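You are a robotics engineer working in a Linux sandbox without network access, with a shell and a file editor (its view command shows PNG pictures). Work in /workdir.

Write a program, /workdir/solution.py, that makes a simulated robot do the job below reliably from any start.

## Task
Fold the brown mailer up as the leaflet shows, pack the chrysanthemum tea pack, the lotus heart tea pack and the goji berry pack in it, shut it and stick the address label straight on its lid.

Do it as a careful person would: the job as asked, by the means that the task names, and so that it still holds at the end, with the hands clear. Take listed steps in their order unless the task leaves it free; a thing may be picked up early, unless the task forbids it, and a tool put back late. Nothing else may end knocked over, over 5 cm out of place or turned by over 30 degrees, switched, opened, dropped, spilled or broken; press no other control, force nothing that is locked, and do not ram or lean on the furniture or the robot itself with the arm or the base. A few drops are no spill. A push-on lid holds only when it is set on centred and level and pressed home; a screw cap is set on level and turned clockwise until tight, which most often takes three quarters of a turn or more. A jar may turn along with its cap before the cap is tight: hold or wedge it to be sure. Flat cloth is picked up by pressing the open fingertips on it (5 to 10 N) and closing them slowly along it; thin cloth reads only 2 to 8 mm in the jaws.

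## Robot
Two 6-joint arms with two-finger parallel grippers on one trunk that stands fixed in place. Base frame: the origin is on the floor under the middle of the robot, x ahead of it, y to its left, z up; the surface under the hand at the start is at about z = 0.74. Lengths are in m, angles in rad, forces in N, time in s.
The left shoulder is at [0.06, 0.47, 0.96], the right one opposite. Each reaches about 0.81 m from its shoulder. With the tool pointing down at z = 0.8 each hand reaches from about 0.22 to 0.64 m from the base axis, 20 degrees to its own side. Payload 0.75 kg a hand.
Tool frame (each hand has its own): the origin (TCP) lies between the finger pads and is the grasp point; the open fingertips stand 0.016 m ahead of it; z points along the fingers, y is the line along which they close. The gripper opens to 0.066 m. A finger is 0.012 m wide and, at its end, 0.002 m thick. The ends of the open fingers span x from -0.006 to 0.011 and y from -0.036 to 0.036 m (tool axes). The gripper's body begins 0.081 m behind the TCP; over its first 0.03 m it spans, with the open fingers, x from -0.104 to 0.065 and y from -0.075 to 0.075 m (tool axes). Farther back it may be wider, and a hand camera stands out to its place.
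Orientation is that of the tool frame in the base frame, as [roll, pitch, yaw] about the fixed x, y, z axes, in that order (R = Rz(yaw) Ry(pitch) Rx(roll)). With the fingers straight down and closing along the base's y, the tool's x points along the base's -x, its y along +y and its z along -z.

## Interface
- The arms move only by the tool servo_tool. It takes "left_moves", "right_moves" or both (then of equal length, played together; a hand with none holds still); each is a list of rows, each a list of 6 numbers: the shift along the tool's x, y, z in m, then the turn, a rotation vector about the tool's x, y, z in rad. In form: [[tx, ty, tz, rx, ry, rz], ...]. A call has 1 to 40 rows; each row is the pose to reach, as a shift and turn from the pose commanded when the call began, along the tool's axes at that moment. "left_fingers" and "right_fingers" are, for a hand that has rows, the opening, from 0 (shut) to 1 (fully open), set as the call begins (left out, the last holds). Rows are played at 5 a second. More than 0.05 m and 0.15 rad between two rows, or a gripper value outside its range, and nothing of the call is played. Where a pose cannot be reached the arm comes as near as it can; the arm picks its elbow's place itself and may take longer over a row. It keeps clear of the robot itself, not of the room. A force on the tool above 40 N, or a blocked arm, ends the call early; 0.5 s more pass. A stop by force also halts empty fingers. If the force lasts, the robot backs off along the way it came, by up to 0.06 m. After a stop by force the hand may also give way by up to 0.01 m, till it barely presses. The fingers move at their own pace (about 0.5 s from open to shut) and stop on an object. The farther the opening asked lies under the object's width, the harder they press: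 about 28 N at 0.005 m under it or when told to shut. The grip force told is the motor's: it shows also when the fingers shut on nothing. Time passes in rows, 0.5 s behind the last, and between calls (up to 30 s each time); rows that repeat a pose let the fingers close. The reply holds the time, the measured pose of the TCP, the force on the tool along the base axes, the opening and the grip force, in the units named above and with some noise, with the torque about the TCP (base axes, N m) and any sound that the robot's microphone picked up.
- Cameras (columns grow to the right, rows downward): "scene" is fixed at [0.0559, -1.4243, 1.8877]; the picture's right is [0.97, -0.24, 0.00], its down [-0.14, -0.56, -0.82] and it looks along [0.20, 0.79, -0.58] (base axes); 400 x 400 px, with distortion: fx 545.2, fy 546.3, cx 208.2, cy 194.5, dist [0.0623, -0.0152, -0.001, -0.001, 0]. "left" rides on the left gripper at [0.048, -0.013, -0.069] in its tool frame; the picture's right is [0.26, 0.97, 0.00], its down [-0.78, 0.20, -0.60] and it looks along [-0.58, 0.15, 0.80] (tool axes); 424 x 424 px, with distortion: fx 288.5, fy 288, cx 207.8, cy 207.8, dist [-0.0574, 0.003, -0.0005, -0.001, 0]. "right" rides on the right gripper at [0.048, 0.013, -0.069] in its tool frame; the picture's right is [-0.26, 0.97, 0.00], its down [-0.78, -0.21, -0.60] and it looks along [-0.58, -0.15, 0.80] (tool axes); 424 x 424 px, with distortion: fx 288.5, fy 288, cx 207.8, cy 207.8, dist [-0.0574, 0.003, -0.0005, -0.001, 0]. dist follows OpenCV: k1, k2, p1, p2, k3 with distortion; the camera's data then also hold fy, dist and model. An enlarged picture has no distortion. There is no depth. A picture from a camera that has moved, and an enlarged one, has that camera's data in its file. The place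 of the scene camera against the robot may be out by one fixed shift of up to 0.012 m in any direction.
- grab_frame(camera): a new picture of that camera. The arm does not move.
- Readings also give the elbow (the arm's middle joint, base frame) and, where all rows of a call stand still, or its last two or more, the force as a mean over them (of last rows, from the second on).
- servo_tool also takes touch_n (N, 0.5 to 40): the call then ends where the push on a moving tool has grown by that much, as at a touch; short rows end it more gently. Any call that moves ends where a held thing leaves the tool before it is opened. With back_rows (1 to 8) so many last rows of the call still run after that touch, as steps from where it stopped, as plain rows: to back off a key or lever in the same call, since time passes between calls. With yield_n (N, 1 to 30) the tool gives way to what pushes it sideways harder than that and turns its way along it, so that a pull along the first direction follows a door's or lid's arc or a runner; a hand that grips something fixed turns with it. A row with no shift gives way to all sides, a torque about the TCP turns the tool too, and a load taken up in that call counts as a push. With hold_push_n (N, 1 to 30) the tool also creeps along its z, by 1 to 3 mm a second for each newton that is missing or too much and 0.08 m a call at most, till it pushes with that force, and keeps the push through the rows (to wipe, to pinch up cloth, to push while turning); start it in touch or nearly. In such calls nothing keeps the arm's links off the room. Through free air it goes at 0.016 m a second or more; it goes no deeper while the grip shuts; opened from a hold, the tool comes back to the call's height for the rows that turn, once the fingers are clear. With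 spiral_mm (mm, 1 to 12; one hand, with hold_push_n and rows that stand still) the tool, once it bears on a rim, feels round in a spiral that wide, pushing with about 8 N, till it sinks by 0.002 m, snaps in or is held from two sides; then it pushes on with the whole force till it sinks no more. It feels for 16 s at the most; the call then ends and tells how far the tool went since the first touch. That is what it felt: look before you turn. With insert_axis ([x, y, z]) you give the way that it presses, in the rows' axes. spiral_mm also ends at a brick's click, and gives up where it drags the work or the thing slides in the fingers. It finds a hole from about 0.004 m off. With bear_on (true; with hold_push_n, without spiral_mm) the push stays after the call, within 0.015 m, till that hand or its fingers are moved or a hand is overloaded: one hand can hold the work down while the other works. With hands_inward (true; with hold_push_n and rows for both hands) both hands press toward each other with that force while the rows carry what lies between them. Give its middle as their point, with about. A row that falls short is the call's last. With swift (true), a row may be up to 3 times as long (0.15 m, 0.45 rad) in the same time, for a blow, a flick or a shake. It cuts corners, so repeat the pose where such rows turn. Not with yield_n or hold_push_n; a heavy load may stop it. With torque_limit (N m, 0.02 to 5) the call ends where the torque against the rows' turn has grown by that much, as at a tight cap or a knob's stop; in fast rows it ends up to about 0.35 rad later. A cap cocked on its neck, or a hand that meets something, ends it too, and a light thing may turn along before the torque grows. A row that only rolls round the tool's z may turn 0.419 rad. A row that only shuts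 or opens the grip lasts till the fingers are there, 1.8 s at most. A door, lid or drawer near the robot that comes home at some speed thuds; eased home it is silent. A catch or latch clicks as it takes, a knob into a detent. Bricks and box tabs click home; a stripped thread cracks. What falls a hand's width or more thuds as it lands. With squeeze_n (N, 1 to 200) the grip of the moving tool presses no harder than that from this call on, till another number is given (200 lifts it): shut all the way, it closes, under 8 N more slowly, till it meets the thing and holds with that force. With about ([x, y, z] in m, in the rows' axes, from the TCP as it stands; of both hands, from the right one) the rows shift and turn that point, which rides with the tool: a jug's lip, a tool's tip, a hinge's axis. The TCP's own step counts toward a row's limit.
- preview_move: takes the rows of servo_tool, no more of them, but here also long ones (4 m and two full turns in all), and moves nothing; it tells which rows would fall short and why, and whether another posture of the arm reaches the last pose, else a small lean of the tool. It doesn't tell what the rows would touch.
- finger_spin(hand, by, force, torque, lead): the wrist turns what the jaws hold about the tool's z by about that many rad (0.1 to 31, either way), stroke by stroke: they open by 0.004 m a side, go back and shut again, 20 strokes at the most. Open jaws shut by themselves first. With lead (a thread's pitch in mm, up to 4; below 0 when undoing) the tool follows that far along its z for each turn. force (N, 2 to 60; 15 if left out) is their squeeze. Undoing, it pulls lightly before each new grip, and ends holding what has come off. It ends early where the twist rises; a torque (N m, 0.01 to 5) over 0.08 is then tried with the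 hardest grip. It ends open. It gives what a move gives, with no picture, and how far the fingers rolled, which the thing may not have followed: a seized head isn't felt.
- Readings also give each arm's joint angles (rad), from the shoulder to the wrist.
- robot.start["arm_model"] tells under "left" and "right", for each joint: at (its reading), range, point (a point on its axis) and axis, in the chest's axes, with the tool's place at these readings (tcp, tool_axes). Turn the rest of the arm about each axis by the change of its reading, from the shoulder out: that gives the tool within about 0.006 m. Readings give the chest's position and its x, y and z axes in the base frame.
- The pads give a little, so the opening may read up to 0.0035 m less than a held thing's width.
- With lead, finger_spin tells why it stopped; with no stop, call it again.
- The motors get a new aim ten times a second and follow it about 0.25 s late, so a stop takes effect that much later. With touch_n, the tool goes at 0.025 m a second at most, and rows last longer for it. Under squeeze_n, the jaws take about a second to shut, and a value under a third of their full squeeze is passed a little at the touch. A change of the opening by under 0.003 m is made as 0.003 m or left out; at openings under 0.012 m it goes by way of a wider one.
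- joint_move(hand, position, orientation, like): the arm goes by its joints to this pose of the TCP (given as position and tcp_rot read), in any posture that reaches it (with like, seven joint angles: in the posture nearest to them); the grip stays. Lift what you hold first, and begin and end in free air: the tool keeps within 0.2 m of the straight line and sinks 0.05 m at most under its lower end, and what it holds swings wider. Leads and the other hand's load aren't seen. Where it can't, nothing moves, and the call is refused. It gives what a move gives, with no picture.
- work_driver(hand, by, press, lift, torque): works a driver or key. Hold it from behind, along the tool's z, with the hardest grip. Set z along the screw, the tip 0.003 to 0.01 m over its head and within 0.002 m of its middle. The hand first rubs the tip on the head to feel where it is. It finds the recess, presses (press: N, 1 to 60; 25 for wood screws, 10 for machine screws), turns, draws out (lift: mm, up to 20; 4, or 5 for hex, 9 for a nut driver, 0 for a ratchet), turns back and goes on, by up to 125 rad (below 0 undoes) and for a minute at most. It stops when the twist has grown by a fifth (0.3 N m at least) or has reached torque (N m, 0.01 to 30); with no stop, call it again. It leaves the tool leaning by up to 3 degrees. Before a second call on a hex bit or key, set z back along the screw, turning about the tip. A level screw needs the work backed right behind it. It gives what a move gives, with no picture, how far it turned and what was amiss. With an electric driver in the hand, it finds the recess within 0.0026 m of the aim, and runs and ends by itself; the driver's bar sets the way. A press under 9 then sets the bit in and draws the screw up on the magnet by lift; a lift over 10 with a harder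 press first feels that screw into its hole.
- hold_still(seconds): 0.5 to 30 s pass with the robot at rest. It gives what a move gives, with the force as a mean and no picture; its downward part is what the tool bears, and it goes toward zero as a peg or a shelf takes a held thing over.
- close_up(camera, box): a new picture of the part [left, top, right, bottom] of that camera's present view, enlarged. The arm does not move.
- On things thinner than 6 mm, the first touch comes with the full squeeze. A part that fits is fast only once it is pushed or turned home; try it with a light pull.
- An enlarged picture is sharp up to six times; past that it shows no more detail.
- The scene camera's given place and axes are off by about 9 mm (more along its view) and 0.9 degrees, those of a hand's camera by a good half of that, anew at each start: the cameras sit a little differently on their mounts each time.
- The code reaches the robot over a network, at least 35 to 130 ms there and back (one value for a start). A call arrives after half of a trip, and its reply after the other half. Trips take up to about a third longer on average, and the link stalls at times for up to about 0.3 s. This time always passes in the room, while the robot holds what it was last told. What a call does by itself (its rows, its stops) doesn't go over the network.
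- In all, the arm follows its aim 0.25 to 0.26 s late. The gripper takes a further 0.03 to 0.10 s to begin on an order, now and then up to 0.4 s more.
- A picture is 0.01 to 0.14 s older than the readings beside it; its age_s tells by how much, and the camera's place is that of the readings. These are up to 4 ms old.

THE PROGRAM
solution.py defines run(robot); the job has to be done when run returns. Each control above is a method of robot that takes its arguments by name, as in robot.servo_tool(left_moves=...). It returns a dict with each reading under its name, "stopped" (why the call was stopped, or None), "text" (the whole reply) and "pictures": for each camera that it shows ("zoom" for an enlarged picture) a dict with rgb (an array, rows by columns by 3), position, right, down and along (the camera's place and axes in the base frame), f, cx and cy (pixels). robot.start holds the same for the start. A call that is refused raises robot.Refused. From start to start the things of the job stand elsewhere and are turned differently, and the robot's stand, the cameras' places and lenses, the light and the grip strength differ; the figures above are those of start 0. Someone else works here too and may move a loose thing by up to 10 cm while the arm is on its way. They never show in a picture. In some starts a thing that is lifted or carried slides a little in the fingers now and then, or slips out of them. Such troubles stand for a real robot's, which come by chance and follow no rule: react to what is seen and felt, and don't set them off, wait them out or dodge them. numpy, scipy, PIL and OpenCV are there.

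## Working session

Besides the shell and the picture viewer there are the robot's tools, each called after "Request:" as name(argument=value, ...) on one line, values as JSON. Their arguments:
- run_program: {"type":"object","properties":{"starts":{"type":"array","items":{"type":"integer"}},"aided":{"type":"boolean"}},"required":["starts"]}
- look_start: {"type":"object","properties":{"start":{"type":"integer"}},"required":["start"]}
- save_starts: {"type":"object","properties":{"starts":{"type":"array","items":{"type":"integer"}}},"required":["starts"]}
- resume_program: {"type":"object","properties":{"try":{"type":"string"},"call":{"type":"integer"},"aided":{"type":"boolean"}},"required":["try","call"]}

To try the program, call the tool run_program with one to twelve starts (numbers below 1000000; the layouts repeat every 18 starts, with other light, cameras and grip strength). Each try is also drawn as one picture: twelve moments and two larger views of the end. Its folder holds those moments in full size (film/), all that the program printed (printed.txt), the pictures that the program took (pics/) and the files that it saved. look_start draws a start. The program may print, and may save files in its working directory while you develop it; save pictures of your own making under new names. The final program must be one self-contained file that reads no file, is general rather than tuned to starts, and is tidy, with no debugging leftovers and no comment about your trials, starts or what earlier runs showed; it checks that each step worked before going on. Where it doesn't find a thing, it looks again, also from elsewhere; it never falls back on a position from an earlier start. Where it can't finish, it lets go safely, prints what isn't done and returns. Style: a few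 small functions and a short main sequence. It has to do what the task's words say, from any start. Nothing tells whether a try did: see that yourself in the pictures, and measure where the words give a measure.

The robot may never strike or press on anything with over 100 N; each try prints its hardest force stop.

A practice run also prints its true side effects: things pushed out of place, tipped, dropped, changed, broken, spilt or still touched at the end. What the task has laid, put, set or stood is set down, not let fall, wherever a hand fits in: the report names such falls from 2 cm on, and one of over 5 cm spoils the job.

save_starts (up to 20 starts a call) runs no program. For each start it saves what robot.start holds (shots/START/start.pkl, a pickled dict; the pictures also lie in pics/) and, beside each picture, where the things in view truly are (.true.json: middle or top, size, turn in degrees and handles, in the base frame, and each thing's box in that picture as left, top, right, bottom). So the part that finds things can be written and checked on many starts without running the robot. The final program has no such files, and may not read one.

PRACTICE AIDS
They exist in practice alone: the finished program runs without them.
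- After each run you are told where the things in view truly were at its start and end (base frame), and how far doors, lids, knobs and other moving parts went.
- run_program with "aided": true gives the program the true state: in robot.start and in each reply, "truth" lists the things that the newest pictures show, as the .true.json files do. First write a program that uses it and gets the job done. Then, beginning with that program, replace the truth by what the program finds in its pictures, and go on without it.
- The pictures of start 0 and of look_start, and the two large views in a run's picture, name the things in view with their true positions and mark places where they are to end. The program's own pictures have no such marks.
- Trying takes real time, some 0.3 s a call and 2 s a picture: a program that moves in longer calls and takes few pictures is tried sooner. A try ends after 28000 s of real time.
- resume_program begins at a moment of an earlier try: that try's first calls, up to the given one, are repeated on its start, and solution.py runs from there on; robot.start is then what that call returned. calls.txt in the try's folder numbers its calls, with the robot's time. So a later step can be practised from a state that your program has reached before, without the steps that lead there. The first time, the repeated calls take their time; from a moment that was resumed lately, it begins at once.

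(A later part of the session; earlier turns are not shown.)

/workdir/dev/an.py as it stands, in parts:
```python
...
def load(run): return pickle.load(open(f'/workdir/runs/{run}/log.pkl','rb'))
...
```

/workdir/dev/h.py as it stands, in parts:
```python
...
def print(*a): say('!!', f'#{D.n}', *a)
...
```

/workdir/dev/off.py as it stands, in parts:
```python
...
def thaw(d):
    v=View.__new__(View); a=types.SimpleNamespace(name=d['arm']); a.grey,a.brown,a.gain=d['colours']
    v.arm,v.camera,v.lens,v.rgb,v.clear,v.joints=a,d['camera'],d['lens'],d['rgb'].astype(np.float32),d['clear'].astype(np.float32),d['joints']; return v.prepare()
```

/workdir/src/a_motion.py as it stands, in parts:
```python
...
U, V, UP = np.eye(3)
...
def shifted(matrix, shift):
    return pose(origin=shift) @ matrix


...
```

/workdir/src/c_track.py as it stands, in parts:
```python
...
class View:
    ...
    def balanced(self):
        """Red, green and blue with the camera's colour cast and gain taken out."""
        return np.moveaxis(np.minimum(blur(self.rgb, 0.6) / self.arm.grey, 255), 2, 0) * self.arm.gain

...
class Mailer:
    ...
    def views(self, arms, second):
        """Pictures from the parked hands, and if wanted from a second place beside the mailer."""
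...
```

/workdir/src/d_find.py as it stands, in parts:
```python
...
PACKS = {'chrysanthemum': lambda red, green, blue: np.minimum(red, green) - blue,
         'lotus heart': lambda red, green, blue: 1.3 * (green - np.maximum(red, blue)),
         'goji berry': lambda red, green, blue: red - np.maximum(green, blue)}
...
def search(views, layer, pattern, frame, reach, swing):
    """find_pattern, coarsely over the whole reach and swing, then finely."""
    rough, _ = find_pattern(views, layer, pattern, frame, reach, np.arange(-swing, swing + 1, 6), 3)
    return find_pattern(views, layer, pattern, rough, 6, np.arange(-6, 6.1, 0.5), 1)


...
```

```bash
cd /workdir; cat src/f_main.py; cat dev/h.py
```

```text
# ---------------------------------------------------------------- packs and label

def level(height, x, y):
    return shifted(on_table(x, y), height / 1000 * UP)


def views_over(arm, places):
    """Pictures straight down from over these places on the arm's own side."""
    views = []
    for x, y, z in places:
        arm.fly(arm.at(on_table(0, 0), [x, y, z], 0.25, 0, 180), opening=FULL_OPENING)
        arm.rig.wait(0.5)
        views.append(View(arm))
    return views


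def survey_packs(rig, names):
    """The frames on the tops of these packs."""
    views = []
    for places in ([(380, 310, 230), (380, 490, 230)], [(300, 250, 200), (300, 560, 200), (450, 400, 200)]):
        views += views_over(rig.left, places)
        packs = {name: find_pack(views, name, level(BOARD_HEIGHT + PACK_HEIGHT, 0.45, 0.4), 270) for name in names}
        if all(top is not None for top in packs.values()):
            return packs
    raise Trouble('not all tea packs were found')


def survey_label(rig):
    """The frame of the label on its feeder."""
    views = []
    for places in ([(330, 290, 240), (330, 430, 240)], [(260, 230, 220), (260, 500, 220), (420, 380, 220)]):
        views += views_over(rig.right, places)
        label = find_label(views, level(FEEDER_HEIGHT, 0.36, -0.36), 200)
        if label is not None:
            label = find_label(views_over(rig.right, [(1000 * label[0, 3] - 10, -1000 * label[1, 3], 150)]), label, 20)
        if label is not None:
            return label
    raise Trouble('the label was not found')


def free_lane(packs, label):
    """The least and the greatest y at which the squared blank clears the label feeder and the tea board."""
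    board = np.vstack([apply(top, outline_points([(-77, -50), (-77, 50), (77, 50), (77, -50)], 10)[0]) for top in packs.values()])
    feeder = apply(label, [[u, v, 0] for u in (-0.011, 0.1) for v in (-0.06, 0.06)])
    return feeder[:, 1].max() + 0.237, min(y - np.interp(x, [0.43, 0.45], [0.237, 0.15]) for x, y, _ in board)


def over_pack(frame, u, v, z):
    """The hand over a pack that lies along u, a little off its middle so that it clears the upright lid."""
    return tool_at(frame, [u - 11, v, z], [0.22, 0, -1], U)


def pick_pack(arm, name, top):
    """Takes a pack from above. It is looked at again on the way down, as it may be moved meanwhile."""
    for _ in range(6):
        top = max((top, top @ pose(turn(UP, np.pi))), key=lambda top: min(arm.ease_of(over_pack(top, 0, 0, z)) for z in (-10, 75)))
        arm.fly(over_pack(top, 0, 0, 75), opening=FULL_OPENING, squeeze_n=200)
        for z in (None, 18):
            if z:
                arm.go(over_pack(top, 0, 0, z))
                arm.trim()
            arm.rig.wait(0.5)
            seen, top = top, find_pack([View(arm)], name, top, 25 if z else 110)
            if top is None or norm(top[:3, 3] - seen[:3, 3]) > (0.004 if z else 0.012) or abs(yaw_of(inv(seen) @ top)) > (5 if z else 20):
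                break
        else:
            arm.go(over_pack(top, 0, 0, -12))
            arm.grip(0, 6, squeeze_n=9)
            if 39 < arm.opening() < 50:
                arm.holding = True
                return arm.go(over_pack(top, 0, 0, 0), over_pack(top, 0, 0, 85))
            arm.grip(FULL_OPENING, squeeze_n=200)
        arm.go(over_pack(seen, 0, 0, 75))
        top = survey_packs(arm.rig, [name])[name] if top is None else top
    raise Trouble(f'the {name} pack could not be gripped')


def place_pack(box, arm, v, floor):
    """Carries the pack in front of the wing into the box and sets it down at this height."""
    def hand(u, z, v=v):
        return over_pack(box.place, u, v, z)

    arm.fly(hand(-55, 105, 230))
    arm.go(hand(-55, 100), hand(0, 85), hand(4, floor + 30))
    arm.trim()
    arm.go(hand(4, floor + 5), step=0.008)
    arm.holding = False
    arm.grip(51, squeeze_n=200)
    arm.go(hand(4, 70), hand(-10, 115))


def spread_packs(box, arm):
    """Opens the jaws between the first two packs to make room for the third."""
    arm.go(over_pack(box.place, -5, 0, 80), over_pack(box.place, 15, 0, 35), opening=0)
    arm.trim()
    arm.go(over_pack(box.place, 15, 0, 9))
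    for opening in (30, 48):
        arm.grip(opening, 1)
    arm.go(over_pack(box.place, 15, 0, 70), over_pack(box.place, -10, 0, 115))


def packs_in_box(box, names):
    """Looks down into the box, and leaves it in front of the wing. Gives the v (mm) of each of these packs that lies there."""
    arm, views = box.rig.left, []
    arm.go(over_pack(box.place, -55, 1000 * apply(inv(box.place), arm.goal()[:3, 3])[1], 130), opening=FULL_OPENING, squeeze_n=200)
    for v in (-25, 25):
        arm.go(over_pack(box.place, -45, v, 130))
        box.rig.wait(0.5)
        views.append(View(arm))
    arm.go(over_pack(box.place, -55, 40, 125), over_pack(box.place, -55, 230, 120))
    tops = {name: find_pack(views, name, box.place @ pose(origin=(CARD + PACK_HEIGHT / 1000) * UP), 65) for name in names}
    return {name: 1000 * (inv(box.place) @ top)[1, 3] for name, top in tops.items() if top is not None}


def pack_teas(box, packs):
    """Lays the packs side by side in the box; one whose place is taken goes on top."""
    arm, lying = box.rig.left, {}
    box.park()
    arm.fly(over_pack(box.place, -55, 230, 120))
    for name, v in zip(packs, (-31, 31, 0)):
        def put(attempt):
            box.look(arm.other)
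            taken = any(abs(other - v) < 47 for other in lying.values())
            pick_pack(arm, name, survey_packs(box.rig, [name])[name] if attempt else packs[name])
            place_pack(box, arm, v, 3 + PACK_HEIGHT * taken)
            if v > 0 and not taken:
                spread_packs(box, arm)

        def packed():
            lying.update(packs_in_box(box, [*lying, name]))
            return name in lying

        achieve(box, f'pack the {name} pack', put, packed, 4)


def label_grip(frame, u, v, z, dip):
    """The right hand pinching the label from its side, with the fingertips on a place of the label's frame."""
    return tool_at(frame, [u, v, z], heading(90, dip), heading(180))


def take_label(rig):
    """Comes down with the jaws astride the edge of the label's free end, pinches it and lifts it off."""
    arm, label = rig.right, survey_label(rig)
    arm.fly(label_grip(label, -36, -25, 110, 52), opening=42)
    arm.go(label_grip(label, -36, -25, 30, 52))
    arm.trim()
    arm.go(label_grip(label, -36, -25, 2, 52), label_grip(label, -36, -8, 3, 25))
    arm.trim()
    arm.grip(0, 4, squeeze_n=200)
    arm.go(label_grip(label, -33, -8, 20, 25), label_grip(label, -20, -8, 80, 25), step=0.008)


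def lay_label(box):
    """Sets the label's far end on the lid, holds it there with the left hand, draws the right out and presses it on."""
    presser, arm = box.rig.arms
    goal, grip = box.place @ LABEL_ON_LID, label_grip(np.eye(4), -36, -8, 0, 0)

    def held(place, pitch, roll):
        axes = turn(V, radians(pitch)) @ turn(U, -radians(roll))
        return goal @ pose(axes, np.array(place) / 1000 - axes @ [-0.036, -0.008, 0])

    def dab(u):
        presser.touch_down(presser.at(goal, [u, 0, 1], 0, 0.5, -90), 9)

    presser.fly(presser.at(goal, [20, 20, 115], 0.25, 0.3, 200))
    arm.go(held([-25, -100, 84], 0, 10) @ grip, held([-30, -8, 64], 0, 5) @ grip)
    for place, pitch in (([-30, -8, 48], 0), ([-29, -8, 46], 14)):
        arm.go(held(place, pitch, 5) @ grip)
        arm.trim()
        box.rig.wait(0.5)
        expected = arm.actual() @ inv(grip) @ pose(turn(V, radians(5)), [0, 0, -0.003])
        label = find_loose_label([View(presser)], expected, 15)
        if label is None:
            raise Trouble('the label is not in the hand')
        grip = inv(label) @ expected @ grip
    presser.fly(presser.at(goal, [30, 30, 75], 0, 0.5, -90), opening=0)
    arm.go(held([-31, -8, 40], 19, 7) @ grip, held([-31, -8, 30], 19, 7) @ grip, step=0.005)
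    dab(31)
    arm.go(held([-33, -8, 20], 12, 15) @ grip, step=0.005)
    arm.grip(8)
    arm.go(*[held(place, 12, 18) @ grip for place in ([-43, -9, 19], [-55, -14, 19], [-55, -40, 18], [-45, -80, 36])], step=0.005)
    arm.rise(0.06)
    for u in (37, 18, 6, -6, -18, -28, -37):
        presser.rise(0.014)
        dab(u)
    presser.rise(0.06)


def stick_label(box):
    def stick(_):
        take_label(box.rig)
        lay_label(box)

    def stuck():
        box.park()
        label = find_loose_label(box.views(box.rig.arms, False), box.place @ LABEL_ON_LID, 25)
        return label is not None and abs(yaw_of(inv(box.place) @ label)) < 10

    achieve(box, 'stick the label on', stick, stuck)


# ---------------------------------------------------------------- the job

def fold_mailer(box, low, high):
    """Folds the walls and wings up. low and high bound the y at which the flat blank may lie."""
    left, right = box.rig.arms
    y = max(low + 0.018, min(-0.015, high - 0.02))
    lift_lid(box, y)
    fold_front(box, right, 0.338, y)
    fold_back(box, right, 0.33 - 0.3 * max(0, y), y)
    move_blank(box, 0.33 - 0.06 * y, y)
    fold_side(box, left)
    unclamp(box, right)
    carry_box(box, left, np.clip(low + 0.085, -0.005, 0.165))
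    fold_side(box, right)
    carry_box(box, left, max(-0.005, low + 0.014))
    unclamp(box, left)
    fold_wings(box)


def run(robot):
    rig = Rig(robot)
    left_to_do = ['fold the mailer', 'pack the teas', 'shut the lid', 'stick the label on']
    try:
        box = calibrate(rig)
        packs = survey_packs(rig, PACKS)
        lane = free_lane(packs, survey_label(rig))
        for step in (lambda: fold_mailer(box, *lane), lambda: pack_teas(box, packs), lambda: shut(box), lambda: stick_label(box)):
            step()
            left_to_do.pop(0)
    except Trouble as trouble:
        back_off(rig)
        print(f'Stopped: {trouble}. Not done: {", ".join(left_to_do)}.')


# ======== development harness (appended to the program) ========
import pickle, os, glob, traceback, inspect, time, builtins
np.set_printoptions(precision=1, suppress=True, linewidth=250)
class D:
    f = open('log.txt', 'w'); n = 0; truth = {}; stamp = {}; fix = np.eye(4); done = {}; count = {}; target = None; path = []; rig = None; box = None
    trace = open('trace.txt', 'w'); fmax = 0; looks = []
def say(*a): builtins.print(*a, file=D.f, flush=True)
def print(*a): say('!!', f'#{D.n}', *a)
def short(n): return ''.join(w[0] for w in n.split()).upper() if ' ' in n else n
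TN = {'front wall': 'front', 'back wall': 'back', 'lid': 'lid', 'tuck flap': 'tuck'}
for a_ in ('left', 'right'): TN.update({f'{a_} {k}': f'{a_} {v}' for k, v in {'front ear': 'front ear', 'back ear': 'back ear', 'outer wall': 'outer', 'wall top': 'top', 'inner wall': 'inner', 'lid wing': 'wing'}.items()})
def true_box():
    m = D.truth.get('brown mailer'); return m and D.fix @ on_table(*m['centre'][:2], m['yaw'] + 90)
def true_angles(since): return {TN[n[13:]]: t['now'] for n, t in D.truth.items() if 'now' in t and n[13:] in TN and D.stamp[n] >= since}
def rel(a, b): t = to_twist(inv(a) @ b); return f'[{t[0]*1000:.0f} {t[1]*1000:.0f} {degrees(t[5]):.0f}]'
def true_frame(name):
    for n, t in D.truth.items():
        if n.startswith(name): return D.fix @ pose(turn(UP, radians(t['yaw'])), t['centre'])
_call = Rig.call
def call(s, name, **k):
    if D.target: return s.reply
    D.rig = s; D.n += 1; r = _call(s, name, **k)
    if 'out of reach' in r.get('text', ''): say('  reach:', [l for l in r['text'].splitlines() if 'out of reach' in l][0][:230])
    for t in r.get('truth') or []: D.truth[t['name']] = t; D.stamp[t['name']] = D.n
    if 'left_position' in r and D.box is not None:
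        who = [x.function for x in inspect.stack(0)[1:9] if x.function not in ('play', 'go', 'fly', '<lambda>', 'wrapped', 'skipping')][:2]; o = ''
        for a in s.arms:
            if f'{a.name}_moves' in k or name == 'hold_still' and a.push.any():
                o += f" {a.name[0]}{(apply(inv(D.box.place) @ a.actual(), TIP)*1000).round().astype(int)} F{a.reading('ft_force').round().astype(int)} w{a.opening():.0f}"
        if o:
            b = true_box(); an = true_angles(D.n); old = getattr(D, 'an', {}); D.an = {**old, **an}; m = D.truth.get('brown mailer')
            if b is not None and D.stamp['brown mailer'] == D.n: o += ' box' + rel(D.box.place, b) + (f" tilt{m['tilt']:.0f}" if m['tilt'] else '')
            t = D.truth.get('address label')
            if t and b is not None and D.stamp['address label'] == D.n and 'label' in str(D.path[-1:]) and t['centre'][2] > 0.8:
                o += ' lab' + rel(b @ LABEL_ON_LID, true_frame('address') @ pose(turn(UP, np.pi / 2))) + f"z{t['centre'][2] * 1000 - 740:.0f}t{t['tilt']}"
            builtins.print(' '.join(f"{D.n} {'<'.join(who)}{o} {' '.join(f'{short(n)}={v:.0f}' for n, v in an.items() if abs(v - old.get(n, 0)) > 1.5)} {r.get('heard') or ''} {r.get('stopped') or ''}".split()), file=D.trace, flush=True)
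        D.fmax = max(D.fmax, *[norm(a.reading('ft_force')) for a in s.arms])
    return r
Rig.call = call
def skipping(f):
    def skipping(s, *a, **k): return (s.place if isinstance(s, Mailer) else None) if D.target else f(s, *a, **k)
    return skipping
for c_, n_ in ((Rig, 'go'), (Rig, 'fly'), (Rig, 'play'), (Arm, 'bear'), (Arm, 'trim'), (Arm, 'crease')): setattr(c_, n_, skipping(getattr(c_, n_)))
def freeze(v): return dict(arm=v.arm.name, camera=v.camera, lens=v.lens, rgb=v.rgb.astype(np.uint8), clear=v.clear.astype(bool), colours=[getattr(v.arm, k, None) for k in ('grey', 'brown', 'gain')], joints=v.joints)
_fit = Mailer.fit
def fit(s, views, *a, **k):
    D.views = views; r = _fit(s, views, *a, **k); D.quality = r[0]; return r
Mailer.fit = fit
_look = Mailer.look
def look(s, *arms, **k):
    if D.target: return s.place
    before = dict(place=s.place, angles=dict(s.angles), play=dict(s.play), guesses=k.get('guesses', {})); t0 = time.process_time()
    try: return _look(s, *arms, **k)
    finally:
        since = D.n - len(D.views) + 1; b = true_box(); T = true_angles(since)
        pickle.dump(dict(before, views=[freeze(v) for v in D.views], true=(b, T), fit=(s.place, s.angles), what=D.path[-1:]), open(f'look_{D.n:04d}.pkl', 'wb'))
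        o = ' '.join(f"{short(n)}={v:.0f}" + (f'/{T[n]:.0f}' if n in T else '') for n, v in s.angles.items() if n in before['guesses'] or abs(v - T.get(n, v)) > 7)
        say(f"  #{D.n} q{D.quality:.2f} mv{rel(before['place'], s.place)} err{rel(b, s.place) if b is not None else ''} {o} F{D.fmax:.0f}" + (f' cpu{time.process_time()-t0:.0f}' if time.process_time() - t0 > 6 else '')); D.fmax = 0
Mailer.look = look
def state():
    return dict(arms=[{k: v for k, v in a.__dict__.items() if k not in ('rig', 'other')} for a in D.rig.arms], box=D.box and {k: v for k, v in D.box.__dict__.items() if k != 'rig'}, fix=D.fix, n=D.n, done=D.done, truth=D.truth, stamp=D.stamp, clock=D.rig.reply['clock'], pos=D.rig.reply['left_position'] + D.rig.reply['right_position'])
def restore(rig):
    S = copy.deepcopy(D.saved); D.rig = rig
    for a, d in zip(rig.arms, S['arms']): a.__dict__.update(d)
    if D.box is None: D.box = Mailer(rig, None)
    D.box.__dict__.update(S['box']); D.fix, D.n, D.truth, D.stamp = S['fix'], S['n'], S['truth'], S['stamp']
def stage(name):
    f = globals()[name]
    def wrapped(*a, **k):
        label = a[1] if name == 'achieve' else name
        if name == 'achieve' and D.path and D.path[-1][0].startswith('*'): return f(*a, **k)
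        key = tuple(D.path) + (label,); D.count[key] = D.count.get(key, 0) + 1; D.path.append(('*' * (name == 'achieve') + label, D.count[key])); here = tuple(D.path)
        try:
            if D.target:
                if name == 'calibrate': restore(a[0]); return D.box
                if here == D.target: D.target = None; restore(D.rig)
                elif here != D.target[:len(here)]: return D.done.get(here)
            if not D.target and D.box is not None and not any(p[0].startswith('*') for p in D.path[:-1]):
                if D.last != D.n: D.rig.wait(0.5); D.last = D.n; pickle.dump(dict(state(), path=here), open(f'mark_{D.n:04d}.pkl', 'wb'))
                say(f"{'.' * (len(D.path) - 1)}{label} @{D.n} t{D.rig.reply['clock']:.0f}")
                if label == STOP: raise Trouble('dev stop')
            r = f(*a, **k)
            if name == 'calibrate':
                D.box = r; b = true_box()
                if b is not None: D.fix = r.place @ inv(b); say('cal', rel(b, r.place), 'at', r.place[:2, 3] * 1000, round(yaw_of(r.place)), *[(x.offsets * 1000).round().astype(int) for x in D.rig.arms])
                return r
            if name == 'survey_packs': say('  packs', *[rel(true_frame(n), t) for n, t in r.items() if true_frame(n) is not None])
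            if name == 'survey_label' and true_frame('address') is not None: say('  label', r is not None and rel(true_frame('address') @ pose(turn(UP, np.pi / 2)), r))
            D.done[here] = r; return r
        finally: D.path.pop()
    globals()[name] = wrapped
D.last = -1; STOP = None
for n_ in 'calibrate survey_packs survey_label move_blank lift_lid fold_front fold_back fold_side unclamp carry_box fold_wings pack_teas shut stick_label achieve'.split():
    if n_ in globals(): stage(n_)
def keep_views(name):
    f = globals()[name]
    def wrapped(views, *a):
        r = f(views, *a); pickle.dump(dict(views=[freeze(v) for v in views], args=a, result=r, truth=D.truth, fix=D.fix), open(f'{name}_{D.n:04d}.pkl', 'wb')); return r
    globals()[name] = wrapped
for n_ in ('find_pack', 'find_label'): keep_views(n_)
_run = run
def run(robot):
    if robot.start['clock'] > 0:
        for p in sorted(glob.glob('/workdir/runs/*_start%s/mark_*.pkl' % os.getcwd().split('start')[-1].split('_')[0]), reverse=True):
            S = pickle.load(open(p, 'rb'))
            if 'path' in S and abs(S['clock'] - robot.start['clock']) < 0.3 and norm(np.array(S['pos']) - np.array(list(robot.start['left_position']) + list(robot.start['right_position']))) < 0.004:
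                D.saved, D.target, D.done = S, S['path'], S['done']; D.last = S['n']; say('resume', p[14:], S['path'][-1]); break
        else: return say('no mark')
    try: _run(robot)
    except Exception: say(traceback.format_exc())
    say('end t', D.rig.reply['clock'], 'calls', D.n)
_pib = packs_in_box
def packs_in_box(box, names):
    r = _pib(box, names); b = true_box()
    if not D.target: say('  inbox', {k[:4]: round(v) for k, v in r.items()}, 'true', *[n[:4] + rel(b, true_frame(n)) + f'z{true_frame(n)[2, 3] * 1000 - 740:.0f}' for n in names if true_frame(n) is not None and b is not None])
    return r
_prise = prise
def prise(*a):
    r = _prise(*a)
    if not D.target: say('  prise', 'held' if r else 'slip')
    return r
_search = search
def search(views, layer, pattern, frame, reach, swing):
    r = _search(views, layer, pattern, frame, reach, swing)
    if pattern[1] is label_pattern:
        pickle.dump(dict(views=[freeze(v) for v in views], frame=frame, result=r, truth=D.truth, fix=D.fix), open(f'label_{D.n:04d}.pkl', 'wb'))
        t = true_frame('address'); b = true_box(); say(f'  #{D.n} label c{r[1]:.2f} seen', rel(frame, r[0]), 'true', t is not None and rel(frame, t @ pose(turn(UP, np.pi / 2))) + f'z{t[2, 3] * 1000 - 740:.0f}')
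    return r
_sight = Mailer.sight
def sight(s, arm):
    if D.target: return
    before = s.place; _sight(s, arm); b = true_box()
    pickle.dump(dict(place=before, angles=dict(s.angles), views=[freeze(v) for v in D.views], fit=(s.place, s.angles)), open(f'sight_{D.n:04d}.pkl', 'wb'))
    t = to_twist(inv(before) @ s.place); say(f'  sight q{D.quality:.2f} {t[1] * 1000:.1f}')
Mailer.sight = sight
```

```bash
cd /workdir; for s in 25 27; do echo == $s; grep -n -B6 -A8 'lift the front wall: stopped' runs/074_start$s/log.txt | cut -c1-200; awk '$1>=105 && $1<=122' runs/074_start$s/trace.txt | cut -c1-200; done; grep -h "inbox\|label c" runs/074*/log.txt | cut -c1-170 | tail -60
```

```text
== 25
11-  prise held
12-  #87 q0.34 mv[-1 1 -0] err[2 0 0] back=1/1 F24
13-  prise held
14-  #100 q0.30 mv[-0 -1 0] err[2 -1 0] back=42/42 F24
15-fold_front @103 t158
16-.lift the front wall @103 t158
17:!! #119 lift the front wall: stopped in row 1 (left hand): the force on the tool passed its limit at 40 N (the readings are from after the stop); the commanded pose is now the measured one
18-  #130 q0.37 mv[0 4 1] err[1 -0 1] front=52/52 back=39/40 F27
19-.fold the front wall @131 t203
20-  #138 q0.31 mv[0 -1 0] err[1 -1 1]  F26
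21-  #155 q0.34 mv[1 1 -0] err[2 -1 1] front=85/85 F26
22-fold_back @158 t245
23-.fold the back wall @158 t245
24-  #161 q0.33 mv[-1 1 0] err[2 -0 1]  F6
25-  #175 q0.33 mv[-0 0 0] err[1 -0 0]  F16
105 lift_front<lift l[138 34 7] F[-4 3 2] w0 box[16 2 -0] tilt42
106 lift_front<lift r[-84 -25 139] F[-1 -4 1] w66 box[16 2 -0] tilt42
107 lift_front<lift r[-44 -25 102] F[-2 -4 1] w66 box[16 2 -0] tilt42
108 grip<take_card r[-42 -23 102] F[-2 -4 2] w3 box[18 3 -0] tilt42 front=14
109 lift_front<lift l[ 85 120 129] F[ 4 -4 -2] w0 box[19 3 -0] tilt42
110 lift_front<lift r[-30 -23 30] F[-4 -4 3] w2 box[26 1 -3] tilt1 front=96
112 lift_front<lift r[-61 -25 30] F[ 3 5 -1] w2 box[1 2 0] tilt1 front=83
113 touch_down<lift_front l[29 23 16] F[-3 3 2] w0 box[1 1 0] tilt1
114 touch_down<lift_front l[30 20 7] F[-4 8 10] w0 box[1 1 0] tilt1
115 bear<touch_down l[30 20 7] F[-4 5 18] w0 box[1 1 0] tilt1
116 bear<touch_down l[30 20 7] F[ 0 4 27] w0 box[1 1 0] tilt1
117 grip<lift_front r[-62 -26 30] F[-1 -1 -1] w66 box[1 1 0] front=52 stopped in row 1 (left hand): the force on the tool passed its limit at 40 N (the readings are from after the stop); the commanded
120 back_off<achieve l[30 20 7] F[0 0 3] w10 box[1 1 0]
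121 back_off<achieve l[25 52 43] F[ 4 -4 -3] w10 box[-0 4 0]
122 rise<back_off l[ 26 55 137] F[ 0 0 -3] w10 box[-0 4 0]
== 27
11-  prise held
12-  #83 q0.37 mv[-0 -0 -0] err[0 0 -0] back=2/2 F20
13-  prise held
14-  #96 q0.29 mv[-0 -0 -0] err[-0 0 -0] back=42/42 F20
15-fold_front @99 t157
16-.lift the front wall @99 t157
17:!! #115 lift the front wall: stopped in row 1 (left hand): the force on the tool passed its limit at 40 N (the readings are from after the stop); the commanded pose is now the measured one
18-  #126 q0.33 mv[1 1 0] err[-1 1 -0] front=52/52 back=40/40 F27
19-.fold the front wall @127 t200
20-  #134 q0.29 mv[1 0 -0] err[-1 2 -0]  F27
21-  #151 q0.30 mv[2 -0 -0] err[1 1 -0] front=85/84 F26
22-fold_back @154 t242
23-.fold the back wall @154 t242
24-  #157 q0.30 mv[-0 -0 0] err[0 1 -0]  F5
25-  #173 q0.29 mv[5 -1 -1] err[-0 1 -0]  F16
105 lift_front<lift l[ 86 120 129] F[ 5 -1 -2] w0 box[20 -1 0] tilt42
106 lift_front<lift r[-38 -30 30] F[-5 -7 2] w2 box[17 -2 4] tilt2 back=40 front=96
108 lift_front<lift r[-59 -25 30] F[4 9 1] w2 box[4 -0 0] tilt2 front=82
109 touch_down<lift_front l[31 21 16] F[-4 2 2] w0 box[4 -0 0] tilt2
110 touch_down<lift_front l[32 18 6] F[-1 2 10] w0 box[4 -0 0] tilt3
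111 bear<touch_down l[32 18 6] F[-2 2 16] w0 box[4 -0 0] tilt3
112 bear<touch_down l[32 18 6] F[-2 2 27] w0 box[4 -0 0] tilt3
113 grip<lift_front r[-61 -25 29] F[-1 -2 -1] w66 box[4 -0 0] front=52 stopped in row 1 (left hand): the force on the tool passed its limit at 40 N (the readings are from after the stop); the commande
116 back_off<achieve l[32 19 5] F[-2 1 5] w10 box[2 -0 0]
117 back_off<achieve l[29 50 47] F[ 4 -3 -3] w10 box[2 1 0]
118 rise<back_off l[ 27 52 137] F[ 0 0 -4] w10 box[2 1 0]
119 back_off<achieve r[-63 -28 23] F[-2 -3 1] w66 box[2 1 0]
120 back_off<achieve r[-69 -44 68] F[ 3 6 -1] w66 box[2 1 0]
121 rise<back_off r[-68 -45 134] F[ 0 0 -3] w66 box[2 1 0]
122 park<look r[-100 -169 200] F[1 5 1] w66 box[2 1 0]
  inbox {'chry': -53, 'lotu': 55} true chry[1 -52 4]z11 lotu[5 57 174]z11
  inbox {'chry': -54, 'lotu': 55, 'goji': 1} true chry[1 -52 4]z11 lotu[5 57 174]z11 goji[4 3 179]z11
  #713 label c0.80 seen [1 4 -1] true [1 3 -1]z109
  #716 label c0.77 seen [-0 0 -0] true [-0 -1 3]z99
  #749 label c0.38 seen [-3 -1 2] true [-3 -1 1]z66
  inbox {'chry': -29} true chry[2 -28 180]z11
  inbox {'chry': -52, 'lotu': 54} true chry[4 -51 -174]z11 lotu[5 56 175]z11
  inbox {'chry': -52, 'lotu': 54, 'goji': 1} true chry[5 -51 -173]z11 lotu[5 57 175]z11 goji[5 2 1]z11
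  #650 label c0.96 seen [-0 1 3] true [-1 1 3]z109
  #655 label c0.93 seen [0 0 -0] true [-1 -0 1]z99
  #691 label c0.37 seen [-5 -1 -2] true [-4 -1 -1]z66
  inbox {'chry': -29} true chry[5 -27 -0]z11
  inbox {'chry': -55, 'lotu': 53} true chry[7 -54 1]z11 lotu[10 55 173]z11
  inbox {'chry': -56, 'lotu': 53, 'goji': -1} true chry[7 -54 1]z11 lotu[10 56 173]z11 goji[7 1 -180]z11
  #604 label c1.09 seen [-3 8 3] true [-3 8 4]z107
  #609 label c0.91 seen [-1 0 1] true [-0 1 4]z97
  #642 label c0.45 seen [-3 1 -0] true [-2 3 -0]z66
  inbox {'chry': -30} true chry[7 -29 -180]z11
  inbox {'chry': -55, 'lotu': 49} true chry[9 -52 -176]z11 lotu[10 52 173]z11
  inbox {'chry': -55, 'lotu': 51, 'goji': -2} true chry[8 -53 -176]z11 lotu[9 54 172]z11 goji[4 0 0]z11
  #657 label c0.97 seen [-0 4 1] true [-0 4 2]z114
  #661 label c0.84 seen [-1 -0 1] true [-1 0 3]z101
  #701 label c0.38 seen [-7 0 -1] true [-5 2 -1]z66
  inbox {'chry': -30} true chry[4 -29 179]z11
  inbox {'chry': -54, 'lotu': 55} true chry[7 -52 -177]z11 lotu[9 57 174]z11
  inbox {'chry': -56, 'lotu': 56, 'goji': 1} true chry[8 -54 -176]z11 lotu[9 58 174]z11 goji[7 2 0]z11
  #626 label c0.72 seen [0 9 -2] true [-0 8 -1]z109
  #629 label c0.76 seen [-0 0 0] true [-1 -1 3]z99
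  #664 label c0.38 seen [0 -4 2] true [-1 -3 -0]z66
  inbox {'chry': -30} true chry[6 -30 -179]z11
  inbox {'chry': -54, 'lotu': 54} true chry[8 -53 -171]z11 lotu[3 56 -5]z11
  inbox {'chry': -54, 'lotu': 56, 'goji': 1} true chry[8 -53 -171]z11 lotu[3 57 -6]z11 goji[4 2 -0]z11
  #615 label c0.74 seen [1 7 -3] true [2 7 -1]z108
  #618 label c0.77 seen [-1 -0 -0] true [1 -1 4]z97
  #652 label c0.36 seen [0 -4 1] true [1 -4 -1]z66
  inbox {'chry': -32} true chry[1 -27 0]z11
  inbox {'chry': -54, 'lotu': 53} true chry[5 -49 8]z11 lotu[5 59 -4]z11
  inbox {'chry': -55, 'lotu': 53} true chry[5 -49 8]z11 lotu[5 59 -4]z11 goji[-17 326 168]z16
  inbox {'chry': -54, 'lotu': 55, 'goji': 1} true chry[5 -50 8]z11 lotu[5 61 -5]z11 goji[6 6 1]z11
  #653 label c0.91 seen [3 1 2] true [3 1 2]z109
  #657 label c0.80 seen [0 -0 -0] true [-1 0 0]z102
  #693 label c0.43 seen [-3 1 -1] true [-3 0 -2]z66
  inbox {'chry': -29} true chry[4 -26 -1]z11
  inbox {'chry': -57, 'lotu': 52} true chry[3 -54 -4]z11 lotu[3 55 -4]z11
  inbox {'chry': -57, 'lotu': 53, 'goji': -1} true chry[2 -55 -4]z11 lotu[4 56 -5]z11 goji[3 2 -1]z11
  #623 label c0.96 seen [0 5 -0] true [-1 6 1]z107
  #626 label c0.90 seen [-0 1 0] true [-1 1 3]z96
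  #667 label c0.47 seen [-4 4 0] true [-5 3 0]z66
  inbox {'chry': -29} true chry[4 -31 -179]z11
  inbox {'chry': -54, 'lotu': 53} true chry[8 -53 -173]z11 lotu[5 55 175]z11
  inbox {'chry': -53, 'lotu': 57, 'goji': 1} true chry[8 -55 -173]z11 lotu[5 56 175]z11 goji[3 -1 180]z11
  #603 label c1.02 seen [-2 3 2] true [-0 3 2]z108
  #606 label c0.99 seen [-0 0 -0] true [1 0 2]z99
  #640 label c0.51 seen [2 -2 -1] true [1 -2 -0]z66
  inbox {'chry': -31} true chry[5 -28 179]z11
  inbox {'chry': -53, 'lotu': 55} true chry[9 -51 -175]z11 lotu[6 58 175]z11
  inbox {'chry': -54, 'lotu': 57, 'goji': 1} true chry[9 -51 -175]z11 lotu[6 60 174]z11 goji[5 4 -0]z11
  #632 label c0.69 seen [3 6 -3] true [3 6 -3]z109
  #635 label c0.73 seen [-1 -0 0] true [-1 1 2]z98
  #668 label c0.41 seen [0 0 0] true [-1 1 -0]z66
```

```bash
cd /workdir; ls runs/074_start27 | grep -v pkl; tail -1 runs/074*/log.txt | grep -v '^$' | paste - - 
```

```text
calls.txt
film
film.png
log.txt
pics
printed.txt
solution.py
trace.txttail: option used in invalid context -- 1
```

View /workdir/runs/074_start27/film.png

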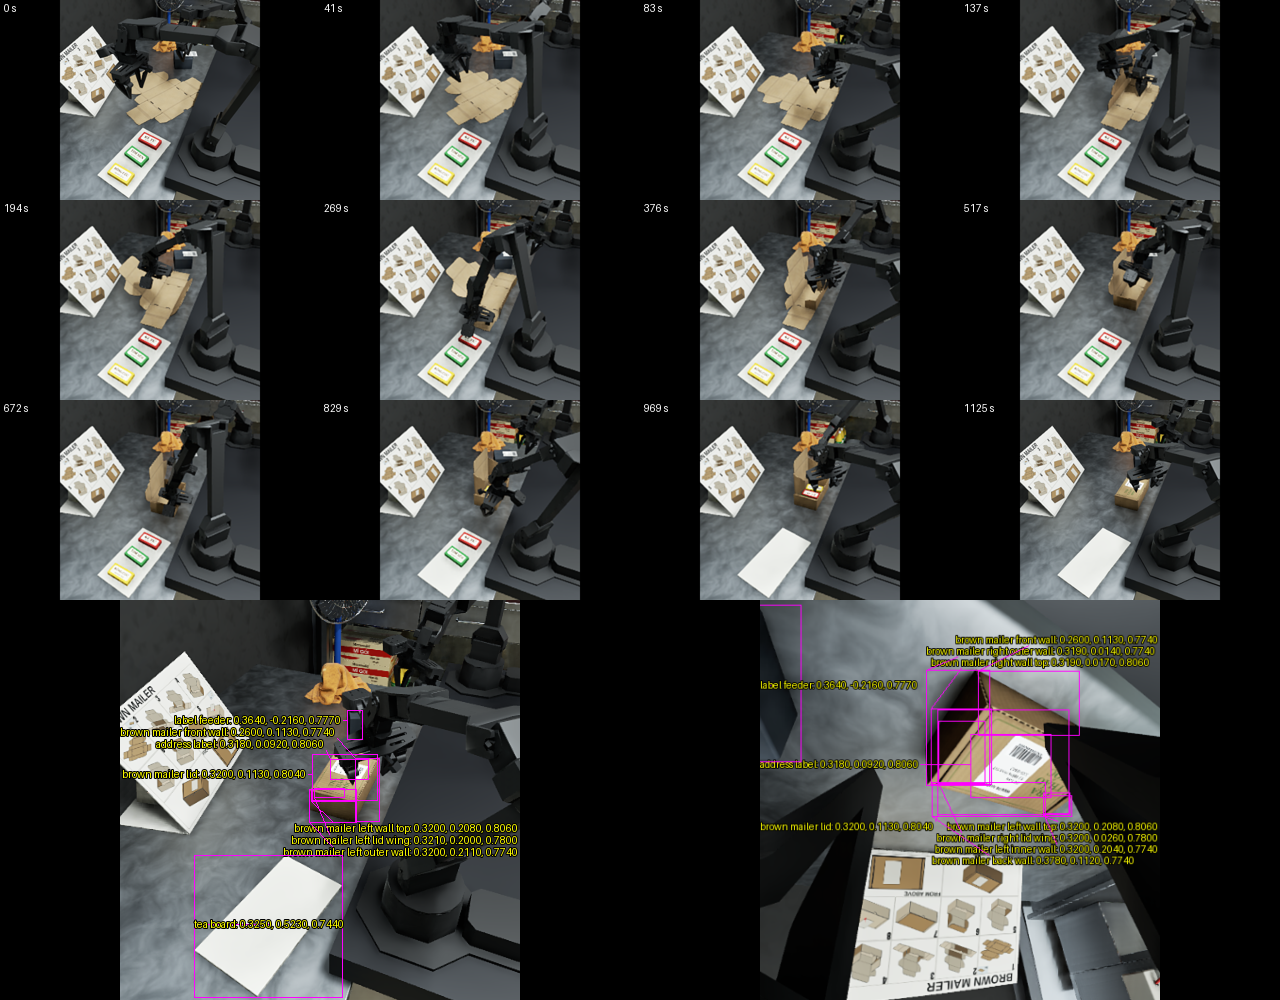

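```bash
cd /workdir; for d in runs/074*; do echo $d $(tail -n1 $d/log.txt) prise:$(grep -c 'prise' $d/log.txt); done; grep -n -A12 'the goji' runs/074_start27/log.txt | cut -c1-160 | head -30; awk '$1>=530 && $1<=545' runs/074_start27/trace.txt | cut -c1-200
```

```text
runs/074_start10 end t 1148.3 calls 673 prise:2
runs/074_start18 end t 1082.7 calls 647 prise:2
runs/074_start19 end t 1250.9 calls 749 prise:4
runs/074_start22 end t 1152.8 calls 691 prise:3
runs/074_start23 end t 1075.9 calls 642 prise:2
runs/074_start24 end t 1209.8 calls 701 prise:2
runs/074_start25 end t 1091.9 calls 664 prise:2
runs/074_start26 end t 1086.8 calls 652 prise:2
runs/074_start27 end t 1124.4 calls 693 prise:2
runs/074_start30 end t 1137.3 calls 667 prise:2
runs/074_start31 end t 1070.9 calls 640 prise:2
runs/074_start34 end t 1141.0 calls 668 prise:2
77:.pack the goji berry pack @526 t874
78-  #528 q0.25 mv[1 0 -0] err[0 5 0]  F6
79:!! #539 pack the goji berry pack: stopped in row 5 (left hand): the held thing left the tool; the commanded pose is now the measured one
80-  inbox {'chry': -55, 'lotu': 53} true chry[5 -49 8]z11 lotu[5 59 -4]z11 goji[-17 326 168]z16
81-  #553 q0.26 mv[0 0 0] err[0 5 0]  F7
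82-  packs [-2 -1 -179]
83-  inbox {'chry': -54, 'lotu': 55, 'goji': 1} true chry[5 -50 8]z11 lotu[5 61 -5]z11 goji[6 6 1]z11
84-shut @582 t954
85-  #585 q0.25 mv[1 -3 -0] err[1 2 -0]  F7
86-.fold the tuck flap @586 t960
87-  sight q0.19 -1.2
88-  #600 q0.25 mv[1 -1 -0] err[2 -0 -0]  F23
89-  #612 q0.25 mv[1 -0 -0] err[1 -1 -0] tuck=55/55 F25
90-.shut the lid @613 t1004
91-  #633 q0.29 mv[-4 1 2] err[1 -0 -0] lid=90 tuck=86 F27
532 pick_pack<put l[-15 320 44] F[2 0 2] w66 box[-0 -5 -0]
535 pick_pack<put l[-16 320 13] F[2 1 2] w66 box[-0 -5 -0]
536 grip<pick_pack l[-16 320 12] F[0 1 4] w44 box[-0 -5 -0]
537 pick_pack<put l[-17 319 109] F[3 0 1] w27 box[-0 -5 -0] stopped in row 5 (left hand): the held thing left the tool; the commanded pose is now the measured one
540 back_off<achieve l[-17 319 109] F[ 1 -1 2] w10 box[-0 -5 -0]
541 back_off<achieve l[ -8 317 162] F[ 0 0 -3] w10 box[-0 -5 -0]
542 rise<back_off l[ -8 317 182] F[ 0 1 -4] w10 box[-0 -5 -0]
543 back_off<achieve r[ -97 -173 194] F[-1 -4 -1] w66 box[-0 -5 -0]
544 packs_in_box<packs_in_box l[-67 316 130] F[ 4 -1 0] w66 box[-0 -5 -0]
545 packs_in_box<packs_in_box l[-57 -23 130] F[-2 5 0] w66 box[-0 -5 -0]
```

```bash
cd /workdir; grep -H 'pack.*left the tool\|could not be gripped' runs/07*/log.txt | cut -c1-170; echo; for f in $(grep -l 'pack.*left the tool' runs/07*/log.txt); do d=$(dirname $f); echo $d; grep -h 'pack.*left the tool' $d/trace.txt | cut -c1-120; grep -A3 'pack.*left the tool' $f | cut -c1-150; done; grep -c . /dev/null; for d in runs/073* runs/074*; do echo -n "$d "; grep 'grip<pick_pack' $d/trace.txt | awk '{for(i=1;i<=NF;i++) if($i ~ /^w[0-9]+$/) printf "%s ", $i}'; grep 'place_pack<put' $d/trace.txt | awk '{for(i=1;i<=NF;i++) if($i ~ /^w[0-9]+$/) printf "%s ", $i}'; echo; done
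```

```text
runs/074_start27/log.txt:!! #539 pack the goji berry pack: stopped in row 5 (left hand): the held thing left the tool; the commanded pose is now the measured one

runs/074_start27
537 pick_pack<put l[-17 319 109] F[3 0 1] w27 box[-0 -5 -0] stopped in row 5 (left hand): the held thing left the tool; 
!! #539 pack the goji berry pack: stopped in row 5 (left hand): the held thing left the tool; the commanded pose is now the measured one
  inbox {'chry': -55, 'lotu': 53} true chry[5 -49 8]z11 lotu[5 59 -4]z11 goji[-17 326 168]z16
  #553 q0.26 mv[0 0 0] err[0 5 0]  F7
  packs [-2 -1 -179]
0
runs/073_start10 
runs/073_start2 w44 w44 w44 w44 w44 w44 w51 w44 w44 w44 w51 w44 w44 w44 w51 
runs/073_start22 w44 w44 w44 w44 w44 w44 w51 w44 w44 w44 w51 w44 w44 w44 w44 w51 
runs/073_start23 w44 w44 w44 w44 w44 w44 w51 w44 w44 w44 w51 w44 w44 w44 w51 
runs/073_start24 w44 w44 w44 w44 w44 w44 w51 w44 w44 w44 w51 w43 w43 w43 w51 
runs/073_start26 
runs/073_start27 
runs/073_start29 w44 w44 w43 w44 w44 w44 w51 w44 w44 w44 w51 w43 w43 w43 w51 
runs/073_start31 
runs/073_start33 w44 w44 w44 w44 w44 w44 w51 w44 w44 w44 w51 w44 w44 w44 w51 
runs/073_start35 w44 w44 w43 w44 w44 w44 w51 w44 w44 w44 w51 w43 w43 w43 w51 
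runs/073_start57 w44 w44 w44 w44 w44 w44 w51 w44 w44 w44 w51 w44 w44 w44 w51 
runs/074_start10 w44 w44 w44 w44 w44 w44 w51 w44 w44 w44 w51 w44 w44 w44 w51 
runs/074_start18 w44 w44 w44 w44 w44 w44 w51 w44 w44 w44 w52 w44 w44 w44 w51 
runs/074_start19 w44 w44 w44 w44 w44 w44 w51 w44 w44 w44 w51 w44 w44 w44 w51 
runs/074_start22 w44 w44 w44 w44 w44 w44 w51 w44 w44 w44 w51 w44 w44 w44 w44 w50 
runs/074_start23 w44 w44 w44 w44 w44 w44 w51 w44 w44 w44 w51 w44 w44 w44 w51 
runs/074_start24 w44 w44 w44 w44 w44 w44 w51 w44 w44 w44 w51 w43 w43 w43 w51 
runs/074_start25 w44 w44 w44 w44 w44 w44 w51 w44 w44 w44 w51 w44 w44 w44 w51 
runs/074_start26 w44 w44 w44 w44 w44 w44 w51 w44 w44 w44 w51 w44 w44 w44 w51 
runs/074_start27 w44 w44 w44 w44 w44 w44 w44 w51 w44 w44 w44 w51 w44 w44 w44 w51 
runs/074_start30 w44 w44 w43 w44 w44 w44 w51 w44 w44 w44 w51 w43 w43 w43 w51 
runs/074_start31 w44 w44 w44 w44 w44 w44 w51 w44 w44 w44 w51 w44 w44 w44 w52 
runs/074_start34 w44 w44 w43 w44 w44 w44 w44 w51 w44 w44 w44 w51 w43 w43 w43 w51 
```

```bash
cd /workdir; cat dev/off.py; cat dev/ed.py; ls runs/074_start27/find_pack*; cat lg.sh
```

```text
"""offline helpers: load the src modules, rebuild views from logs"""
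import glob,pickle,sys,time,types
exec(''.join(open(f).read() for f in sorted(glob.glob('/workdir/src/*.py'))))
np.set_printoptions(precision=2,suppress=True,linewidth=220)
class FakeRig:
    def call(s,name,**k): return s.next
def fake_arm(name,reply):
    r=FakeRig(); r.reply=reply; r.next=None; return Arm(r,name,1 if name=='left' else -1)
def fake_rig(reply):
    r=FakeRig(); r.reply=reply; r.next=None; r.arms=r.left,r.right=Arm(r,'left',1),Arm(r,'right',-1); r.left.other,r.right.other=r.right,r.left; return r
def fake_view(arm,reply,pic):
    arm.rig.reply=reply; arm.rig.next={'pictures':{arm.name:pic}}; return View(arm)
def overlay(view,base,angles,reach=2,scale=1):
    im=cv2.resize(view.rgb.astype(np.uint8),None,fx=scale,fy=scale); p,P,n,f,s,sc=match_edges(view,base,angles,reach)
    for q,a in zip(view.project(P),sc): cv2.circle(im,tuple(np.int32((q+.5)*scale)),1,(0,255,0) if a>0 else (255,0,0) if a<0 else (0,120,255),-1)
    return im
def sheet(ims,cols,size=None,out='/workdir/pics/a.png'):
    ims=[cv2.resize(i,(size,size),interpolation=cv2.INTER_AREA) if size else i for i in ims]; ims+=[ims[0]*0]*(-len(ims)%cols)
    cv2.imwrite(out,np.vstack([np.hstack(ims[i:i+cols]) for i in range(0,len(ims),cols)])[...,::-1])
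def thaw(d):
    v=View.__new__(View); a=types.SimpleNamespace(name=d['arm']); a.grey,a.brown,a.gain=d['colours']
    v.arm,v.camera,v.lens,v.rgb,v.clear,v.joints=a,d['camera'],d['lens'],d['rgb'].astype(np.float32),d['clear'].astype(np.float32),d['joints']; return v.prepare()
import re,glob
def _where(test):
    hit=[f for f in sorted(glob.glob('/workdir/src/*.py')) if test(open(f).read())]; assert len(hit)==1,hit; return hit[0]
def sub(a,b,every=False):
    try: f=_where(lambda s:a in s)
    except AssertionError as e: raise SystemExit(f'sub failed {e}: {a[:70]}')
    s=open(f).read(); assert every or s.count(a)==1,a; open(f,'w').write(s.replace(a,b))
def func(name,new):
    pat=r'^def '+name+r'\(.*?(?=^\n\n\S|\Z)'; f=_where(lambda s:re.search(pat,s,re.S|re.M)); s=open(f).read(); m=re.search(pat,s,re.S|re.M)
    open(f,'w').write(s[:m.start()]+new.strip('\n')+'\n'+s[m.end():] if new else s[:m.start()]+s[m.end()+2:])
def meth(name,new):
    pat=r'^    def '+name+r'\(self.*?(?=^\n    def |^\n\n\S|\Z)'; f=_where(lambda s:re.search(pat,s,re.S|re.M)); s=open(f).read(); m=re.search(pat,s,re.S|re.M)
    open(f,'w').write(s[:m.start()]+new.strip('\n')+'\n'+s[m.end():])
runs/074_start27/find_pack_0033.pkl
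runs/074_start27/find_pack_0475.pkl
runs/074_start27/find_pack_0478.pkl
runs/074_start27/find_pack_0494.pkl
runs/074_start27/find_pack_0500.pkl
runs/074_start27/find_pack_0503.pkl
runs/074_start27/find_pack_0525.pkl
runs/074_start27/find_pack_0531.pkl
runs/074_start27/find_pack_0534.pkl
runs/074_start27/find_pack_0551.pkl
runs/074_start27/find_pack_0559.pkl
runs/074_start27/find_pack_0562.pkl
runs/074_start27/find_pack_0565.pkl
runs/074_start27/find_pack_0581.pkl
#!/bin/bash
# lg.sh RUN [from-pattern] : compact logs; plain looks are dropped unless odd
for d in /workdir/runs/$1_start*; do echo "== ${d##*start}"; python3 - $d/log.txt "$2" <<'P'
import sys,re
L=open(sys.argv[1]).read().splitlines(); on=not sys.argv[2]; out=''
for l in L:
    if sys.argv[2] and re.search(sys.argv[2],l): on=True
    if not on and not l.startswith('!!'): continue
    if re.match(r'\w+ @',l) or l.startswith('cal '): continue
    m=re.match(r'  #(\d+) q(\S+) mv\[(.*?)\] err(?:\[(.*?)\])? (.*) F(\d+)(.*)',l)
    if m:
        n,q,mv,er,a,F,c=m.groups(); big=lambda s,k:s and max(abs(int(x)) for x in s.split())>k
        t=(f' q{q}' if float(q)<.2 else '')+(f' mv[{mv}]' if big(mv,9) else '')+(f' err[{er}]' if big(er,3) else '')+(' '+a if a else '')+(f' F{F}' if int(F)>33 else '')+c
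        if t: out+=f' #{n}{t};'
    elif l.startswith('  '): out+=l[1:]
    else: out+='\n'+re.sub(r' t\d+$','',l).replace(' the ',' ').replace(' (the readings are from after stop); commanded pose is now measured one','')[:200]
print(out.strip().replace('-0','0'))
P
done
```

```bash
cd /workdir; cat > /tmp/t.py <<'E'
import sys; sys.path.insert(0,'/workdir/dev')
from off import *
from multiprocessing import Pool
def one(f):
    d=pickle.load(open(f,'rb')); views=[thaw(v) for v in d['views']]; name,frame,reach=d['args']
    if d['result'] is None: return f,None
    def layer(view):
        c=view.balanced(); return np.clip(PACKS[name](*c)/(c.max(0)+15),0,1)
    out=[]
    for dz in (-8,0,8):
        top,c=search(views,layer,(58,pack_pattern),shifted(d['result'],dz/1000*UP),15,6); out.append(c)
    return f,(len(views),reach,round(views[0].camera[2,3]*1000-740),np.array(out))
fs=sorted(glob.glob('runs/074_start*/find_pack_*.pkl'))
import collections; S=collections.defaultdict(list)
with Pool(8) as p:
    for f,r in p.map(one,fs):
        if r: S[r[1]].append(r[3])
for k,v in S.items():
    v=np.array(v); print(k,len(v),'mean',v.mean(0),'best idx',np.bincount(v.argmax(1),minlength=3),'min ratio low',(v[:,1]/v[:,0]).min(),'high',(v[:,1]/v[:,2]).min())
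E
OMP_NUM_THREADS=1 python3 /tmp/t.py
```

```text
270 16 mean [0.39 0.42 0.36] best idx [ 1 12  3] min ratio low 0.9829015111927117 high 0.9592491024158749
110 40 mean [0.46 0.49 0.35] best idx [ 3 37  0] min ratio low 0.9812520820027301 high 1.2687431345219413
25 37 mean [0.47 0.51 0.35] best idx [ 3 34  0] min ratio low 0.9903021806179845 high 1.3261126505065435
65 36 mean [0.41 0.43 0.38] best idx [ 2 34  0] min ratio low 0.9943661440798082 high 1.0310144707939441
```

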